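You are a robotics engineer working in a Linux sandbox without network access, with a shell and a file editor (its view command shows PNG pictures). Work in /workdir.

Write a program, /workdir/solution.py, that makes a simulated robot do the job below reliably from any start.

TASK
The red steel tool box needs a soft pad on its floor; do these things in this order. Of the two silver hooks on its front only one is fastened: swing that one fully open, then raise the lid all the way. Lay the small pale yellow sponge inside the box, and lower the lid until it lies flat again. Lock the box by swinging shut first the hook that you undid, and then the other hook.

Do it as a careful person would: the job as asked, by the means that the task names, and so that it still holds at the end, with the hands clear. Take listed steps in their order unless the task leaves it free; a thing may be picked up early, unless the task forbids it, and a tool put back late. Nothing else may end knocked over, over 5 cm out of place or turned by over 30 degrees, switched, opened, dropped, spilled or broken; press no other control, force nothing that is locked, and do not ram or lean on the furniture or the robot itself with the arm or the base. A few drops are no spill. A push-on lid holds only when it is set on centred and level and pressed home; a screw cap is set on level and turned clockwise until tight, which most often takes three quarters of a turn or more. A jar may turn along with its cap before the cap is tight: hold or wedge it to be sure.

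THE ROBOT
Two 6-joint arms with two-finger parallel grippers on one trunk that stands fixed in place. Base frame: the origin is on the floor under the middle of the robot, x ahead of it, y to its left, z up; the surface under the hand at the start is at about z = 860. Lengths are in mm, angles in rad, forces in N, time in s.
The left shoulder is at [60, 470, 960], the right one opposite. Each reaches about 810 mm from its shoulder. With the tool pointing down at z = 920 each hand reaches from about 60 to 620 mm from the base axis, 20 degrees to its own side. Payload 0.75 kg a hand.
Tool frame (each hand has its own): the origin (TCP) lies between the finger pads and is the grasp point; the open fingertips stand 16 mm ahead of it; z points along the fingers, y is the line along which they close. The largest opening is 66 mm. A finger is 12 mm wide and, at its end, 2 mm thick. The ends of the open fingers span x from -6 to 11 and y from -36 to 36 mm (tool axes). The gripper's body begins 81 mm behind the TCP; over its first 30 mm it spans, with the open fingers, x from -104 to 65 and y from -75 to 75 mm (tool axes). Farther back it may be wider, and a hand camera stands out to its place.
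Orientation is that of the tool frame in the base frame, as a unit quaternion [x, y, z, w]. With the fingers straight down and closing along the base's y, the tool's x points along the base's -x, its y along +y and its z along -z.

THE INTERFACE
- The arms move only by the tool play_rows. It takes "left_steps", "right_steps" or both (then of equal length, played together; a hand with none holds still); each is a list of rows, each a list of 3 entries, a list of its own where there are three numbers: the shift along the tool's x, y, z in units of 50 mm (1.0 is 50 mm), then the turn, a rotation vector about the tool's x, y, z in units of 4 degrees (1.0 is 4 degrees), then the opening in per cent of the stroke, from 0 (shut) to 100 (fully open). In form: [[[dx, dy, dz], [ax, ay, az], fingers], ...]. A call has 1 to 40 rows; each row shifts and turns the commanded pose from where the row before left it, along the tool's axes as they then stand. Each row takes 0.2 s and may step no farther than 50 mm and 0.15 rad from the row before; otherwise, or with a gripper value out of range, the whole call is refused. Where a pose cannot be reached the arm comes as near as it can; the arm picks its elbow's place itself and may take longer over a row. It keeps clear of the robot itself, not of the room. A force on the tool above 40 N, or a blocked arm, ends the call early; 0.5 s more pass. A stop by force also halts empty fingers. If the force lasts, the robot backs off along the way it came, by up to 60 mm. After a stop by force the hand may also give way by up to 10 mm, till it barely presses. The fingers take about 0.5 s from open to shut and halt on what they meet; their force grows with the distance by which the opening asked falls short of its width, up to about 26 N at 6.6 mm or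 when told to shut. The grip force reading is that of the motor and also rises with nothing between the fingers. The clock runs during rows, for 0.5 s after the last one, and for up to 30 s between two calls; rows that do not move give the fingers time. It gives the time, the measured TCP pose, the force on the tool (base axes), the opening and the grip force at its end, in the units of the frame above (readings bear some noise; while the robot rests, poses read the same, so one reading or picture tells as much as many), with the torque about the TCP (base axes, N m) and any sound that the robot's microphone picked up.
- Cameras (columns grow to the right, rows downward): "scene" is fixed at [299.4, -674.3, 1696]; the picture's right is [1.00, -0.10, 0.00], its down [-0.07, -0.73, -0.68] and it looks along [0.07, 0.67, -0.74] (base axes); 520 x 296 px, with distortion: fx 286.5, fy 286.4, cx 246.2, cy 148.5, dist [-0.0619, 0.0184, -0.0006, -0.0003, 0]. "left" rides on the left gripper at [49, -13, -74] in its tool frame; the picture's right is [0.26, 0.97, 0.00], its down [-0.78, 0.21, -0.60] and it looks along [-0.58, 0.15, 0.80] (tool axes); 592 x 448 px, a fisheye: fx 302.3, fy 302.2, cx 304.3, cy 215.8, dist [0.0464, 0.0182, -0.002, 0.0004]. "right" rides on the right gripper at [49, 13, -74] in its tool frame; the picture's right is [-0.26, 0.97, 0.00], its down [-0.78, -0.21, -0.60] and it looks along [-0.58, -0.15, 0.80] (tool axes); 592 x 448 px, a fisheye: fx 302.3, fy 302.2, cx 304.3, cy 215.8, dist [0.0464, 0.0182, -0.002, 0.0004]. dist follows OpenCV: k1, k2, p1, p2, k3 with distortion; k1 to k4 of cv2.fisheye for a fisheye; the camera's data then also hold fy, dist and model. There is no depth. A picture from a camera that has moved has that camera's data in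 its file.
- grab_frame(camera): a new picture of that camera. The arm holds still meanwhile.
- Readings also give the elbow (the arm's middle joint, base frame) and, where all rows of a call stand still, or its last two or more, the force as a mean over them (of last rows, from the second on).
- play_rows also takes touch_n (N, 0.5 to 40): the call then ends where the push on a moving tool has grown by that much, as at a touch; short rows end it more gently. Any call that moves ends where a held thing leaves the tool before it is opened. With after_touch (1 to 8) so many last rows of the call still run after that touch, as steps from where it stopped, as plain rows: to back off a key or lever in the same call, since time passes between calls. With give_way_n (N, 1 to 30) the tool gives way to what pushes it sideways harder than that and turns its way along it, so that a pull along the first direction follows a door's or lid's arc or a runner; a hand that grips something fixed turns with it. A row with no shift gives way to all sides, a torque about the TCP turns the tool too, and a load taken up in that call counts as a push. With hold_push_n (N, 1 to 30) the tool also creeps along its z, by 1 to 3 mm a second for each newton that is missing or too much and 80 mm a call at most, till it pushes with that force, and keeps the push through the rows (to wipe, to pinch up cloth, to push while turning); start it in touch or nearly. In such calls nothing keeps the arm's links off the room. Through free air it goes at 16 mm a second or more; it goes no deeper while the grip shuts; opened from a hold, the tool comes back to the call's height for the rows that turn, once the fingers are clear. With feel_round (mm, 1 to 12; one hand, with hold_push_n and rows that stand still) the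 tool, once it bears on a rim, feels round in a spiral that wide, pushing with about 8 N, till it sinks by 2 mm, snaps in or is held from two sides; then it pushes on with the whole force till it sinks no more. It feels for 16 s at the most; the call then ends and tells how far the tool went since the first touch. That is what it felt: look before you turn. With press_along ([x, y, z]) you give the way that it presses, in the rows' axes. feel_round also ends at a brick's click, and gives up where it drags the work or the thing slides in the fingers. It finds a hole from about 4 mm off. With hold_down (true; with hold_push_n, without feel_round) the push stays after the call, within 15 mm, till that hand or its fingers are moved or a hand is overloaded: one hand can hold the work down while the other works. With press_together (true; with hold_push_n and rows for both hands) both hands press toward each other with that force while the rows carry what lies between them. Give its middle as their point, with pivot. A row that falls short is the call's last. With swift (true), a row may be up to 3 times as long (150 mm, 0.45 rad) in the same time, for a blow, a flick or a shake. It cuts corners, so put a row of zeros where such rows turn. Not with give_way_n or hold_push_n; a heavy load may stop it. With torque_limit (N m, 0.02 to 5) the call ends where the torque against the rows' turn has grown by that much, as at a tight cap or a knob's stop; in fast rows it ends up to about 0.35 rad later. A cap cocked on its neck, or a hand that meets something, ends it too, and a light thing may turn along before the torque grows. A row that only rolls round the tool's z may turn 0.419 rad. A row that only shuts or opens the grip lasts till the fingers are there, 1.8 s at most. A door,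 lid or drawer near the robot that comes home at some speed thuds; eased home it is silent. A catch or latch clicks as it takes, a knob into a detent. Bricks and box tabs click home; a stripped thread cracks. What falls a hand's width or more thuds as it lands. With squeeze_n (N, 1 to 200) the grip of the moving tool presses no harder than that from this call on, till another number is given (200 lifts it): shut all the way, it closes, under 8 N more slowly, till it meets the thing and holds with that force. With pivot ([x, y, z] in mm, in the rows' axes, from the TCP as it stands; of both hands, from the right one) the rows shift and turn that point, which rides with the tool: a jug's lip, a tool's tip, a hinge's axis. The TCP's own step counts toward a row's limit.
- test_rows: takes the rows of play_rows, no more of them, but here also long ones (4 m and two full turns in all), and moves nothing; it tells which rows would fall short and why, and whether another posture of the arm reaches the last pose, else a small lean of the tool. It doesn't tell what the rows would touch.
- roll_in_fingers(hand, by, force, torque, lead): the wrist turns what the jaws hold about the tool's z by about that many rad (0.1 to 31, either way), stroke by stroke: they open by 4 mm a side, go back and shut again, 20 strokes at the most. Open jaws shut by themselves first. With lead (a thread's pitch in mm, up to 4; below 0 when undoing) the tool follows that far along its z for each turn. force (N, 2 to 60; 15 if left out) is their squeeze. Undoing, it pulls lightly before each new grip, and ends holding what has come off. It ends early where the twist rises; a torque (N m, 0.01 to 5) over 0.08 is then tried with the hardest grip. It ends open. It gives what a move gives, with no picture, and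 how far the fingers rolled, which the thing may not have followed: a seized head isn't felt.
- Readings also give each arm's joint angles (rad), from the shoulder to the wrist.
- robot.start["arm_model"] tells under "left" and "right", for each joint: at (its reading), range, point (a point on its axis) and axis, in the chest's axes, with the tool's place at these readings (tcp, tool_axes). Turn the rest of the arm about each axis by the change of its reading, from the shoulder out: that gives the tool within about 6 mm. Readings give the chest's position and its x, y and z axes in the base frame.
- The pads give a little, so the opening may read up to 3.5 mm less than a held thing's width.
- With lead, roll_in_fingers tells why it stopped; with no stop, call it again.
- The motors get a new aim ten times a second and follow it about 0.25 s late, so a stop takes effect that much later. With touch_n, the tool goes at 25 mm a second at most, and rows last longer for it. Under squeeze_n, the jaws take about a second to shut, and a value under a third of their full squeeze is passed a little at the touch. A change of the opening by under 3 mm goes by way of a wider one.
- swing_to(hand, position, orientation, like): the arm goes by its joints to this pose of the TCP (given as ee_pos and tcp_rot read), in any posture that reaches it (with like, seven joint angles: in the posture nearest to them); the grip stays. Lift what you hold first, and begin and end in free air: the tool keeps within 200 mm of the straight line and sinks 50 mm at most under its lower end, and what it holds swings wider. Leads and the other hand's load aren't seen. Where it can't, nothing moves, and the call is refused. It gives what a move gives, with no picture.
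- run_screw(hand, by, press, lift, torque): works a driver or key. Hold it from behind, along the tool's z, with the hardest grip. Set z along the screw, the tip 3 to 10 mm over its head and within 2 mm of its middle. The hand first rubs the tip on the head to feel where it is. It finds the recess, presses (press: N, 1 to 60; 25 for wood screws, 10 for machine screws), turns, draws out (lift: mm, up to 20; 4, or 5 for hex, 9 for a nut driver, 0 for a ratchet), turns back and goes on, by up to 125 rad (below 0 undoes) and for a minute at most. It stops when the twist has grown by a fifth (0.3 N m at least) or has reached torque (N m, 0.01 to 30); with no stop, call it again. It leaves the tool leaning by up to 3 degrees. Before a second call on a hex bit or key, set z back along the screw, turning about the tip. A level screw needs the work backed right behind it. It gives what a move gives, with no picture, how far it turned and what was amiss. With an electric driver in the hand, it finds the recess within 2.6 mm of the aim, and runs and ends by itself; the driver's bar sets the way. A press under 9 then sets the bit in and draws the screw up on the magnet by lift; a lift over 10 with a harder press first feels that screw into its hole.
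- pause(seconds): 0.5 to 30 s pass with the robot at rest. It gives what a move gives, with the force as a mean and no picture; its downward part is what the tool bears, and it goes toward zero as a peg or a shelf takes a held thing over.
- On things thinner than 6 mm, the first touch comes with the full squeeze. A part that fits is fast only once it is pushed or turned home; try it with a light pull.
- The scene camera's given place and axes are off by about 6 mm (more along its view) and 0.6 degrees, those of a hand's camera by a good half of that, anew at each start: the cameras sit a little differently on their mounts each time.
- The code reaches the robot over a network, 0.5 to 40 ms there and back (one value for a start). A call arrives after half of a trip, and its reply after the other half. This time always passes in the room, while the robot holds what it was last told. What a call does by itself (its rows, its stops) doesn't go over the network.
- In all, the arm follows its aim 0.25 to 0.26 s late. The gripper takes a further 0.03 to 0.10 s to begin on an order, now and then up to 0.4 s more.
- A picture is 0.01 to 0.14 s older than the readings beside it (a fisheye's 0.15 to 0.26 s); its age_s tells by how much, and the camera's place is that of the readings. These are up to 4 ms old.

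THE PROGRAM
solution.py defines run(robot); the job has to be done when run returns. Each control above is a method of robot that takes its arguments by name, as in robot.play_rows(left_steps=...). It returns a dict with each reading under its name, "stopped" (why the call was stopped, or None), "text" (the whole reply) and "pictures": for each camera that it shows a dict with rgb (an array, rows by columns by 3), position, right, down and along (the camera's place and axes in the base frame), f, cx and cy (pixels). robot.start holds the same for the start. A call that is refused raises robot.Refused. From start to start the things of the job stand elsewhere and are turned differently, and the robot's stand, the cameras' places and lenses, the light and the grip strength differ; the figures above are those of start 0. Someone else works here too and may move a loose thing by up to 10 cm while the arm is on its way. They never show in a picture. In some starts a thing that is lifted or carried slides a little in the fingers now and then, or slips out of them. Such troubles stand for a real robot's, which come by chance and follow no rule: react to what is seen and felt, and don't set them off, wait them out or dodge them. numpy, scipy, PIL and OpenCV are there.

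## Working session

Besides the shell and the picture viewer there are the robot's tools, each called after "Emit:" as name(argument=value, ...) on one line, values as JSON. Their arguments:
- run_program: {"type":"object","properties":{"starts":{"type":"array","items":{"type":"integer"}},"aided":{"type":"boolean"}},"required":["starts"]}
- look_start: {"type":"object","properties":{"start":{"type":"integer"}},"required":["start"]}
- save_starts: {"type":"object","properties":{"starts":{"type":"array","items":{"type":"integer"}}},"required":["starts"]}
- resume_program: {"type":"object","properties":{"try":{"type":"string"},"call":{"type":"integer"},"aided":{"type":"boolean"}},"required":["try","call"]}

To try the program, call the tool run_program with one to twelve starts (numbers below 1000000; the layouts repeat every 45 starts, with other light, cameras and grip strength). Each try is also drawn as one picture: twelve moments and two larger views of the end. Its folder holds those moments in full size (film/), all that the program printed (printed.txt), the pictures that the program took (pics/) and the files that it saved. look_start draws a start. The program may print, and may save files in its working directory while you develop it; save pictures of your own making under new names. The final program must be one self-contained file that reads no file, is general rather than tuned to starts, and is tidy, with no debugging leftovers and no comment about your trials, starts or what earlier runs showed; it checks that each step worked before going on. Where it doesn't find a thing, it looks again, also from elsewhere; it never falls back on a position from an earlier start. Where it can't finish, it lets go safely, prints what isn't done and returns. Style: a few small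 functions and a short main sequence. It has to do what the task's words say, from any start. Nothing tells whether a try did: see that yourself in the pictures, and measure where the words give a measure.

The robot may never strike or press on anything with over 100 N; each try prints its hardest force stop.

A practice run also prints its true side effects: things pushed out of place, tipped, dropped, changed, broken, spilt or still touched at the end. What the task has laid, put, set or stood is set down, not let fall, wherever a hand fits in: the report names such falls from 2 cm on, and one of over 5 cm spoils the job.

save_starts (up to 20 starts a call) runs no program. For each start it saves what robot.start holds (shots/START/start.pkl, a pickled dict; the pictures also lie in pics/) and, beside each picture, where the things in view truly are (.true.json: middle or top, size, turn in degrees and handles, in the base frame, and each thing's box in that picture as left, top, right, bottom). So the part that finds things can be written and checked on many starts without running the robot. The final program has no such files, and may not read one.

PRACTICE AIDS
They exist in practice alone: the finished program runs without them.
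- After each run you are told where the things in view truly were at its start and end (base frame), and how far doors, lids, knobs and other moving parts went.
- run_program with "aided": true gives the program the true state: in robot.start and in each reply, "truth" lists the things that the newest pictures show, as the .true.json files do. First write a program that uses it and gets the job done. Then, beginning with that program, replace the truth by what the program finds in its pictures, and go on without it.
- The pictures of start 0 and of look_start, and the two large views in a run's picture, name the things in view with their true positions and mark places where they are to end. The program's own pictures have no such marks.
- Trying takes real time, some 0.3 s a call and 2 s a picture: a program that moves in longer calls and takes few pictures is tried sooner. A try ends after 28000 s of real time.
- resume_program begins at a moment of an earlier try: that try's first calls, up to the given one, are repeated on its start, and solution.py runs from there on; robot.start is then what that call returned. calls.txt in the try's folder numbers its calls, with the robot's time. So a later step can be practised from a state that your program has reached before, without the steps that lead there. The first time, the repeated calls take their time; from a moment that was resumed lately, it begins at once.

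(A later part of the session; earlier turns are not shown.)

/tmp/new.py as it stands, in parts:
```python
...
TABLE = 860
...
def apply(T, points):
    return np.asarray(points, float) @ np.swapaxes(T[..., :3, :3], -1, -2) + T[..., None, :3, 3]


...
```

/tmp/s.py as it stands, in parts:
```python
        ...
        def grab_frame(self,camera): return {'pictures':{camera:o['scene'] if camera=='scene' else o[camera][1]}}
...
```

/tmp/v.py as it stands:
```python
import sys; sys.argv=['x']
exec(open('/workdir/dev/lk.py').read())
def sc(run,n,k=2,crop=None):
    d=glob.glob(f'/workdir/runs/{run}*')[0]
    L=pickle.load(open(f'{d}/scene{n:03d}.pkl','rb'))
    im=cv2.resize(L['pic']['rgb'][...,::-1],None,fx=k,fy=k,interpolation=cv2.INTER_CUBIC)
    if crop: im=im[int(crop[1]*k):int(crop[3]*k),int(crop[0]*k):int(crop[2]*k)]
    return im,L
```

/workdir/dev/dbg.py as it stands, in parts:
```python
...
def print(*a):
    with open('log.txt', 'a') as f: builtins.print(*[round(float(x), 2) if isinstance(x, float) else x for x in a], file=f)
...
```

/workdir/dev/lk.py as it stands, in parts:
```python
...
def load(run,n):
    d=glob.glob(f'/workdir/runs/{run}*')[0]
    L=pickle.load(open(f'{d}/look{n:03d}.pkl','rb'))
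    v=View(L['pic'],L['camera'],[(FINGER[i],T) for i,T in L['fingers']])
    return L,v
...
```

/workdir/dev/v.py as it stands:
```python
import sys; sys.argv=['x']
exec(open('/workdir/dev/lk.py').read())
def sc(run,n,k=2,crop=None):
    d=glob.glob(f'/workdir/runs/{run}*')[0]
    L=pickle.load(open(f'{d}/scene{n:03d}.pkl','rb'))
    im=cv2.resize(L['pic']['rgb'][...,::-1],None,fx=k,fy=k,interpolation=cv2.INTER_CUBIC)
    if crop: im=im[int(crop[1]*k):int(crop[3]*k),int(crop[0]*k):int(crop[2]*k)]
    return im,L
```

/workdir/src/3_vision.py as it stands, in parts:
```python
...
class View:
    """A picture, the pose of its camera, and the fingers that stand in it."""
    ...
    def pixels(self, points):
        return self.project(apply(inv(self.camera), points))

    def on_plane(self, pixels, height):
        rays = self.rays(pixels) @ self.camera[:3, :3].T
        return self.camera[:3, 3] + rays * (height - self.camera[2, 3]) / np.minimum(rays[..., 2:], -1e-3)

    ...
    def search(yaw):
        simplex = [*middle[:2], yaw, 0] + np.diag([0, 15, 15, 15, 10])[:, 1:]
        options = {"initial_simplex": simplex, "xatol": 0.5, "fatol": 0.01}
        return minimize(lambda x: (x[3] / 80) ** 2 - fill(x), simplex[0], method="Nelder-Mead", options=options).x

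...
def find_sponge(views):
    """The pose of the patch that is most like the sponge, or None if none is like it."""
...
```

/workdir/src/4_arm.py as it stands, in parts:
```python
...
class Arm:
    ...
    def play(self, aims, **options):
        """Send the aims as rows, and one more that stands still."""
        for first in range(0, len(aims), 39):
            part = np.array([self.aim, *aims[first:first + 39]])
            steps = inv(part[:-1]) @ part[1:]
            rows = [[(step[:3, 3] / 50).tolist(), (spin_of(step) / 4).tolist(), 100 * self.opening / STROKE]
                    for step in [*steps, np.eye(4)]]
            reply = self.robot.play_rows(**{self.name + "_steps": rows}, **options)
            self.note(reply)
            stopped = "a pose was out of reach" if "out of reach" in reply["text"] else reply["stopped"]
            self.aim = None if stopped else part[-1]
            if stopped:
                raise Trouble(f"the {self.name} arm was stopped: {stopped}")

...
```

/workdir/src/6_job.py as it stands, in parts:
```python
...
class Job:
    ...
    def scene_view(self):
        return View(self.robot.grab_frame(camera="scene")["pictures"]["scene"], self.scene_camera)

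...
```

```bash
cd /workdir; awk 'NR>=68 && NR<=175' runs/042_start137/calls.txt | tr '\n' ';' | sed 's/play_rows/P/g; s/grab_frame/G/g; s/ s / /g'; echo; ls runs/042_start137/pics | grep png | tr '\n' ' ' | sed 's/.png//g'
```

```text
68 187.7 P;69 190.7 P;70 192.0 P;71 192.0 G;72 192.2 G;73 198.9 P;74 207.5 P;75 215.6 P;76 215.7 G;77 220.4 P;78 224.6 P;79 233.1 P;80 239.1 P;81 239.9 swing_to;82 242.6 P;83 245.5 P;84 254.1 P;85 262.1 P;86 263.8 P;87 266.6 P;88 275.1 P;89 283.1 P;90 283.1 G;91 283.4 G;92 292.6 P;93 297.7 P;94 297.7 G;95 307.4 P;96 308.7 P;97 308.7 G;98 313.3 P;99 317.4 P;100 326.0 P;101 332.1 P;102 334.7 P;103 337.4 P;104 346.0 P;105 354.6 P;106 356.8 P;107 359.5 P;108 368.1 P;109 375.8 P;110 375.8 G;111 376.2 G;112 385.3 P;113 392.6 P;114 392.7 G;115 402.3 P;116 403.6 P;117 403.6 G;118 408.1 P;119 412.5 P;120 421.1 P;121 427.6 P;122 430.1 P;123 432.9 P;124 441.4 P;125 450.0 P;126 452.1 P;127 454.9 P;128 463.5 P;129 471.2 P;130 471.2 G;131 471.5 G;132 480.6 P;133 487.9 P;134 487.9 G;135 497.3 P;136 498.8 P;137 498.9 G;138 503.4 P;139 507.5 P;140 516.0 P;141 522.2 P;142 524.4 P;143 527.9 P;144 527.9 G;145 531.7 P;146 540.3 P;147 548.8 P;148 550.1 P;149 556.3 P;150 556.3 G;151 556.5 G;152 558.5 P;153 561.0 P;154 561.0 G;155 563.0 P;156 563.0 G;157 565.0 P;158 565.0 G;159 568.2 P;160 569.5 P;161 578.1 P;162 586.6 P;163 594.6 P;164 595.7 P;165 598.6 P;166 600.8 P;167 600.8 G;168 601.0 G;169 608.9 P;170 609.0 G;171 609.1 G;172 610.9 P;173 615.2 P;174 615.2 G;175 617.2 P;
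000_left 000_right 000_scene 009_scene 010_left 015_right 022_scene 023_left 024_scene 025_right 029_left 038_scene 041_scene 042_left 045_scene 046_left 049_left 052_left 068_scene 069_left 071_scene 072_left 075_left 077_left 080_left 091_scene 092_left 097_right 116_scene 117_left 120_right 124_right 140_scene 141_left 144_right 148_right 163_scene 164_left 167_right 171_right 179_right 186_scene 187_left 190_left 192_left 194_left 204_scene 205_left 207_scene 208_left 211_left 213_left 215_left 222_scene 224_scene 225_left 228_left 242_scene 243_left 249_scene 250_right 253_right 255_right 257_right 271_scene 272_right 277_scene 278_left 281_left 283_left 285_left 292_scene 
```

View /workdir/runs/042_start137/film.png

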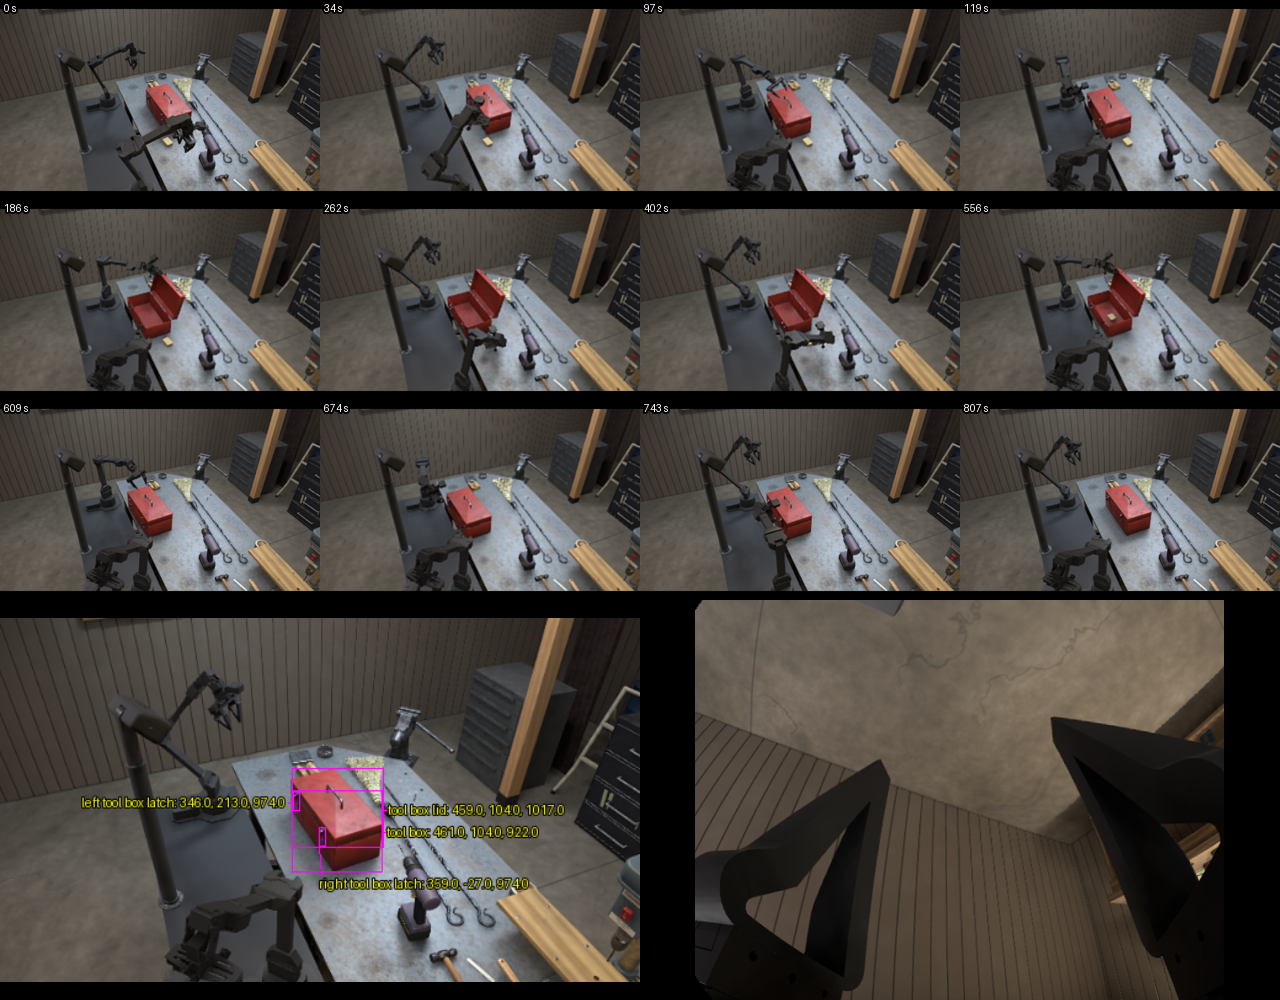

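```bash
cd /workdir && cat > dev/probe.py <<'E'
def run(robot):
    for c in ("left", "right", "scene"):
        r = robot.grab_frame(camera=c)
    print([(t["name"], t["centre"]) for t in r.get("truth", []) if "tool box" in t["name"] or "sponge" in t["name"]])
    r = robot.pause(seconds=0.5)
    print({k: r[k] for k in r if k.startswith("right")})
E
cp dev/probe.py solution.py
```

```text
(no output)
```

Emit:
resume_program(try="042_start137", call=103, aided=true)

```text
start 137: the program ran to its end; ended at 339 s after 4 calls; force stops 1, the hardest at 40 N; side effects: toolbox was pushed out of place; toolbox is still touched; wax pad is still touched; picture: runs/043_start137/film.png
truly, at the start (base frame, mm): left tool box latch middle [352.0, 220.0, 974.0], turned to 0.0 degrees (shut 0.0, open 60.0); tool box lid middle [466.0, 111.0, 1017.0], turned to -0.0 degrees (shut 0.0, open 105.0); waxing sponge middle [350.0, -170.0, 874.0]; tool box middle [468.0, 111.0, 922.0], turned -87.0 degrees; right tool box latch middle [367.0, -42.0, 955.0], turned to 60.0 degrees (shut 0.0, open 60.0); drill direction switch middle [509.0, -429.0, 1024.0], slid to 5.0 (shut -5.0, open 5.0); cordless drill middle [514.0, -429.0, 998.0], turned 82.0 degrees; drill trigger middle [517.0, -407.0, 1015.0], slid to -0.0 (shut 0.0, open 8.0); drill chuck middle [528.0, -331.0, 1058.0], turned to 0.0 degrees (shut 0.0, open 360.0); drill battery middle [514.0, -424.0, 884.0], turned 82.0 degrees; wooden vee block middle [515.0, 530.0, 876.0], turned -86.0 degrees; ball-peen hammer middle [532.0, -698.0, 873.0], turned 86.0 degrees; steel bench block middle [530.0, 670.0, 870.0], turned -97.0 degrees
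truly, at the end (base frame, mm): left tool box latch middle [200.0, 212.0, 955.0], turned to 60.0 degrees (shut 0.0, open 60.0); tool box lid middle [479.0, 143.0, 1070.0], turned to 105.0 degrees (shut 0.0, open 105.0); waxing sponge middle [342.0, 133.0, 927.0]; tool box middle [317.0, 130.0, 922.0], turned -85.0 degrees; right tool box latch middle [220.0, -27.0, 955.0], turned to 60.0 degrees (shut 0.0, open 60.0); broom head middle [731.0, 267.0, 877.0], turned -107.0 degrees; forged broom handle middle [692.0, -161.0, 874.0], turned -96.0 degrees; wooden vee block middle [515.0, 530.0, 876.0], turned -86.0 degrees
truly, parts that move: left tool box latch turns from 0 (shut) to 60 (open) degrees: 0 at the start, 0 to 60 on the way, 60 at the end; tool box lid turns from 0 (shut) to 105 (open) degrees: -0 at the start, -0 to 105 on the way, 105 at the end; right tool box latch turns from 0 (shut) to 60 (open) degrees: 60 at the start, 60 to 60 on the way, 60 at the end; drill direction switch slides from -5 (shut) to 5 (open) mm: 5 at the start, 5 to 5 on the way, 5 at the end; drill trigger slides from 0 (shut) to 8 (open) mm: -0 at the start, -0 to -0 on the way, -0 at the end; drill chuck turns from 0 (shut) to 360 (open) degrees: 0 at the start, 0 to 0 on the way, 0 at the end
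[('left tool box latch', [200.0, 212.0, 955.0]), ('tool box lid', [479.0, 143.0, 1070.0]), ('waxing sponge', [342.0, 133.0, 927.0]), ('tool box', [317.0, 129.0, 922.0]), ('right tool box latch', [220.0, -27.0, 955.0])]
{'right_ee_pos': [340.9, 123.2, 937.0], 'right_tcp_rot': [0.696, -0.566, -0.302, -0.322], 'right_ft_force': [-0.7, -7.7, 27.5], 'right_mean force': [0.83, -5.66, 27.38], 'right_ft_torque': [-1.21, -2.5, -1.14], 'right_gripper_width': 37.7, 'right_finger_force': 2.6, 'right_joint angles': [0.981, 0.7, 0.0, 1.183, 0.895, 0.67, -1.353], 'right_elbow': [192.9, -273.5, 1153.4]}
```

```bash
cd /workdir && cp bak/final_042.py solution.py; python3 - <<'E'
import cv2,numpy as np,glob
g=lambda c:cv2.imread(glob.glob(f'runs/043*/pics/*{c}.png')[0])
sc=cv2.resize(g('scene')[80:260,150:400],None,fx=2.49,fy=2.49,interpolation=cv2.INTER_CUBIC)[:448,:592]
f=sorted(glob.glob('runs/043*/film/*'))[-1]; print(cv2.imread(f).shape)
cv2.imwrite('/tmp/a.png',np.hstack([np.clip(i*1.3,0,255).astype(np.uint8) for i in (g('left'),g('right'),sc)]))
E
```

```text
(400, 640, 3)
```

View /tmp/a.png

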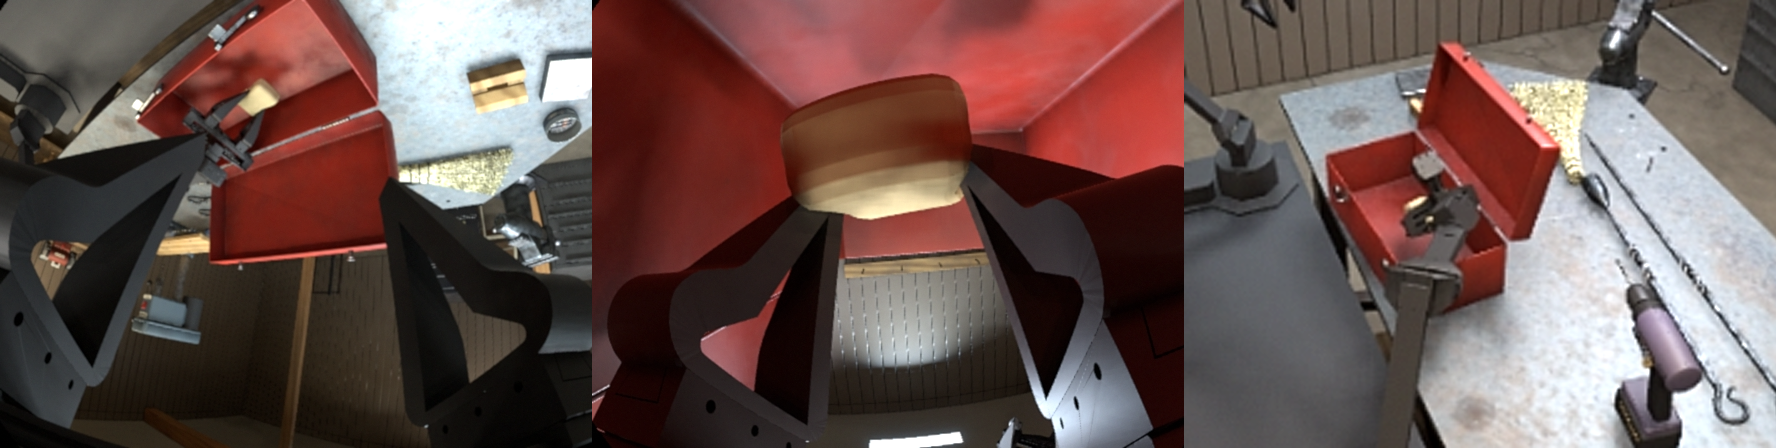

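```bash
cd /workdir; cat > dev/layerr.py <<'E'
import sys; A=list(sys.argv)
exec(open('/workdir/dev/v.py').read())
import re
def pic(f):
    p=json.load(open(f[:-4]+'.json')); p['rgb']=cv2.imread(f)[...,::-1].copy(); return p
# sideways place of the laid sponge in the box, from the scene picture or the truth after laying
for d in sorted(sum([glob.glob(f'/workdir/runs/{r}_*') for r in A[1:]],[])):
    try: log=open(d+'/log.txt').read()
    except: continue
    m=re.search(r'== lay the sponge.*?plan (-?1) (\S+) (\S+) \[([^\]]*)\] \[([^\]]*)\].*?hover (\[.*?\]).*?== lower the lid.*?scene(\d+)',log,re.S)
    if not m: continue
    L=pickle.load(open(f'{d}/scene{int(m[7]):03d}.pkl','rb')); T=L['truth']
    if 'waxing sponge' in T and 'tool box' in T:
        r=L['seen'][:3,:3].T@(np.array(T['waxing sponge']['centre'])-T['tool box']['centre']); how='true'
    else:
        v=View(L['pic'],L['camera']); s=find_sponge([v])
        if s is None: continue
        p=v.on_plane(v.pixels(apply(s,[(0,0,14)])),TABLE+18); r=apply(inv(L['seen']),p)[0]; how='seen'
    print(d[14:],'arm',m[1],'z',m[5],'hover',m[6],how,r[:2].round())
E
python3 dev/layerr.py 017 018 020 021 031 032 033 035 | cut -c1-120
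```

```text
017_start11 arm -1 z  0.58  0.07 -0.81 hover [ 7. -4.  0.] true [-45.   1.]
017_start34 arm -1 z  0.58  0.09 -0.81 hover [12. -6.  9.] true [-58.   7.]
017_start39 arm 1 z  0.4  -0.05 -0.91 hover [ 3.  1. -1.] true [-2. -0.]
017_start9 arm -1 z  0.58  0.09 -0.81 hover [-4. -1. -1.] true [-56.  -0.]
018_start10 arm -1 z  0.58  0.06 -0.81 hover [-3.  5.  2.] true [-48.  -6.]
018_start24 arm -1 z  0.4   0.04 -0.91 hover [2. 2. 2.] true [-75.  -2.]
018_start29 arm -1 z -0.59 -0.03 -0.81 hover [11.  5.  9.] true [61.  7.]
018_start3 arm -1 z -0.58  0.07 -0.81 hover [-6.  4.  8.] true [56. -3.]
018_start41 arm -1 z  0.4  -0.06 -0.91 hover [ 1.  1. -1.] true [-76.  -3.]
sponge 0.7088795019058902 [(array([527., 558.,  73.]), -4)]
020_start50 arm -1 z -0.58  0.07 -0.81 hover [  0. -10.  -1.] seen [-459.  167.]
sponge 0.80037165 [(array([301., 133.,  84.]), -3)]
020_start51 arm -1 z -0.58  0.11 -0.81 hover [-6.  5. -4.] seen [43.  5.]
sponge 0.8621620952774836 [(array([308., -31.,  97.]), -2)]
020_start52 arm -1 z  0.41 -0.03 -0.91 hover [-2.  4. 11.] seen [-73.   8.]
sponge 0.78176475 [(array([275.,  91.,  78.]), -2)]
020_start53 arm -1 z -0.58  0.08 -0.81 hover [ 3. -4.  8.] seen [49. -7.]
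sponge 0.09313777 [(array([174., 159., 106.]), -2)]
sponge 0.83889264 [(array([340.,  67., 100.]), -5)]
020_start59 arm -1 z -0.59  0.   -0.81 hover [ 0. -9.  1.] seen [53. 13.]
sponge 0.7821186685575175 [(array([322.,  68.,  91.]), -5)]
020_start92 arm -1 z -0.59 -0.05 -0.81 hover [6. 8. 2.] seen [50. 10.]
sponge 0.9266353112504878 [(array([374.,  33.,  95.]), 2)]
020_start93 arm -1 z -0.58  0.06 -0.81 hover [-13.   7.  13.] seen [56. -6.]
sponge 0.4362269571311985 [(array([626., 348., 109.]), 3)]
sponge 0.7830526 [(array([348.,  18.,  98.]), 0)]
021_start55 arm -1 z  0.58  0.07 -0.81 hover [ 0. -3.  3.  4.] seen [-49.  -4.]
sponge 0.7416333 [(array([345., -28., 102.]), -6)]
021_start56 arm -1 z  0.4   0.05 -0.91 hover [-3. -2. -0.  4.] seen [-61.   4.]
sponge 0.8522796545319533 [(array([ 304., -103.,   96.]), -3)]
021_start57 arm -1 z -0.21 -0.   -0.98 hover [-3.  8. -0. 12.] seen [ 6. -3.]
sponge 0.7792267 [(array([286., 101.,  83.]), -5)]
021_start60 arm -1 z  0.59 -0.05 -0.81 hover [ -7. -11.  -0.   6.] seen [-39.   8.]
sponge 0.5077758352684887 [(array([265.,  -5., 132.]), -3)]
sponge 0.56225604 [(array([331., -14., 123.]), -4)]
sponge 0.80609703 [(array([308.,  22., -84.]), -4)]
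021_start63 arm -1 z -0.59 -0.04 -0.81 hover [ 3. -1.  2.  6.] seen [52.  2.]
sponge 0.8619623244435581 [(array([297., -43.,  97.]), -5)]
021_start64 arm -1 z -0.4  -0.07 -0.91 hover [-4. -1.  0.  4.] seen [76.  0.]
sponge 0.8902510519630324 [(array([ 386., -153.,   79.]), -3)]
021_start65 arm -1 z -0.21  0.02 -0.98 hover [-6.  6.  0.  9.] seen [31. -1.]
sponge 0.7893756 [(array([312.,  78., 101.]), -4)]
021_start66 arm -1 z -0.59  0.04 -0.81 hover [-2. -2.  1.  7.] seen [51. -1.]
sponge 0.9463434817296054 [(array([373.,  44.,  99.]), 3)]
021_start93 arm -1 z -0.58  0.07 -0.81 hover [-1. 10.  3. 11.] seen [49. -2.]
sponge 0.7324529585796877 [(array([325., 315.,  83.]), -4)]
031_start74 arm 1 z  0.74  0.06 -0.67 hover [12. -2. -0.  6.] seen [ 6. -2.]
sponge 0.77341825 [(array([391., -18.,  95.]), -3)]
031_start79 arm -1 z  0.58  0.07 -0.81 hover [ 5. -9.  4. 10.] seen [-57.  -0.]
sponge 0.607121421403425 [(array([305.,  32.,  78.]), -4)]
sponge 0.25637376 [(array([-678.,  397.,  163.]), -2)]
sponge 0.6371354637567094 [(array([353.,  73., 104.]), -5)]
031_start82 arm -1 z -0.59 -0.02 -0.81 hover [-2. -6.  0.  8.] seen [47. 15.]
sponge 0.8450306 [(array([319.,  65.,  76.]), -8)]
031_start83 arm -1 z -0.58  0.09 -0.81 hover [ 4. -3.  4.  7.] seen [50.  8.]
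sponge 0.9468722111737142 [(array([289., 172.,  80.]), 1)]
031_start84 arm -1 z -0.74  0.09 -0.67 hover [ -2. -13.   0.  15.] seen [19. -5.]
sponge 0.41611743 [(array([526., 552.,  -9.]), 4)]
sponge 0.9000537468973461 [(array([353., -73.,  81.]), -3)]
031_start86 arm -1 z  0.4  -0.05 -0.91 hover [-2. -0.  1.  4.] seen [-71.  -6.]
sponge 0.8890564324476782 [(array([289., 246.,  82.]), -1)]
031_start87 arm 1 z  0.58 -0.1  -0.81 hover [11. -4. -3.  2.] seen [ 3. -2.]
sponge 0.8603439781596451 [(array([302.,  59., 113.]), -5)]
031_start88 arm -1 z  0.58  0.06 -0.81 hover [-6.  5.  5.  5.] seen [-37.  -1.]
sponge 0.730024818815985 [(array([305.,  49.,  77.]), -5)]
031_start89 arm -1 z -0.4   0.07 -0.91 hover [ 3. -5.  0.  9.] seen [59.  7.]
sponge 0.7716838 [(array([386., -16.,  95.]), -3)]
032_start79 arm -1 z  0.58  0.08 -0.81 hover [-5. 10.  4. 10.] seen [-54.   0.]
sponge 0.6242024629383932 [(array([302.,  29.,  79.]), -4)]
032_start80 arm -1 z -0.4   0.07 -0.91 hover [-1.  1.  0. 10.] seen [63.  3.]
sponge 0.72980493 [(array([289.,  30., 103.]), -6)]
032_start91 arm -1 z  0.59  0.05 -0.81 hover [-9. -2. -1.  6.] seen [-36.   3.]
sponge 0.7876469 [(array([305., 145.,  97.]), -4)]
032_start96 arm -1 z -0.74 -0.08 -0.67 hover [ 2. -6. -0. -1.] seen [20.  9.]
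sponge 0.6554461927843115 [(array([382., -53., 108.]), -3)]
032_start99 arm -1 z  0.58  0.07 -0.81 hover [-8. -2. -1.  5.] seen [-47.  15.]
033_start118 arm -1 z -0.4   0.07 -0.91 hover [ 1. -3.  0.  7.] true [79.  1.]
033_start39 arm -1 z -0.58  0.09 -0.81 hover [-9. -3. -1. 10.] true [ 49. -12.]
033_start90 arm -1 z -0.21  0.   -0.98 hover [-3.  5. -1. 11.] true [28. -0.]
035_start125 arm -1 z -0.4   0.08 -0.91 hover [ 5. -9.  3. 12.] true [80. -5.]
035_start129 arm 1 z  0.4   0.07 -0.91 hover [ 0. -5.  1.  5.] true [ 0. -2.]
```

```bash
cd /workdir && wc -l src/* && cmp solution.py bak/final_042.py
```

```text
  133 src/1_geometry.py
   71 src/2_models.py
  278 src/3_vision.py
  175 src/4_arm.py
  155 src/5_plans.py
  391 src/6_job.py
 1203 total
```

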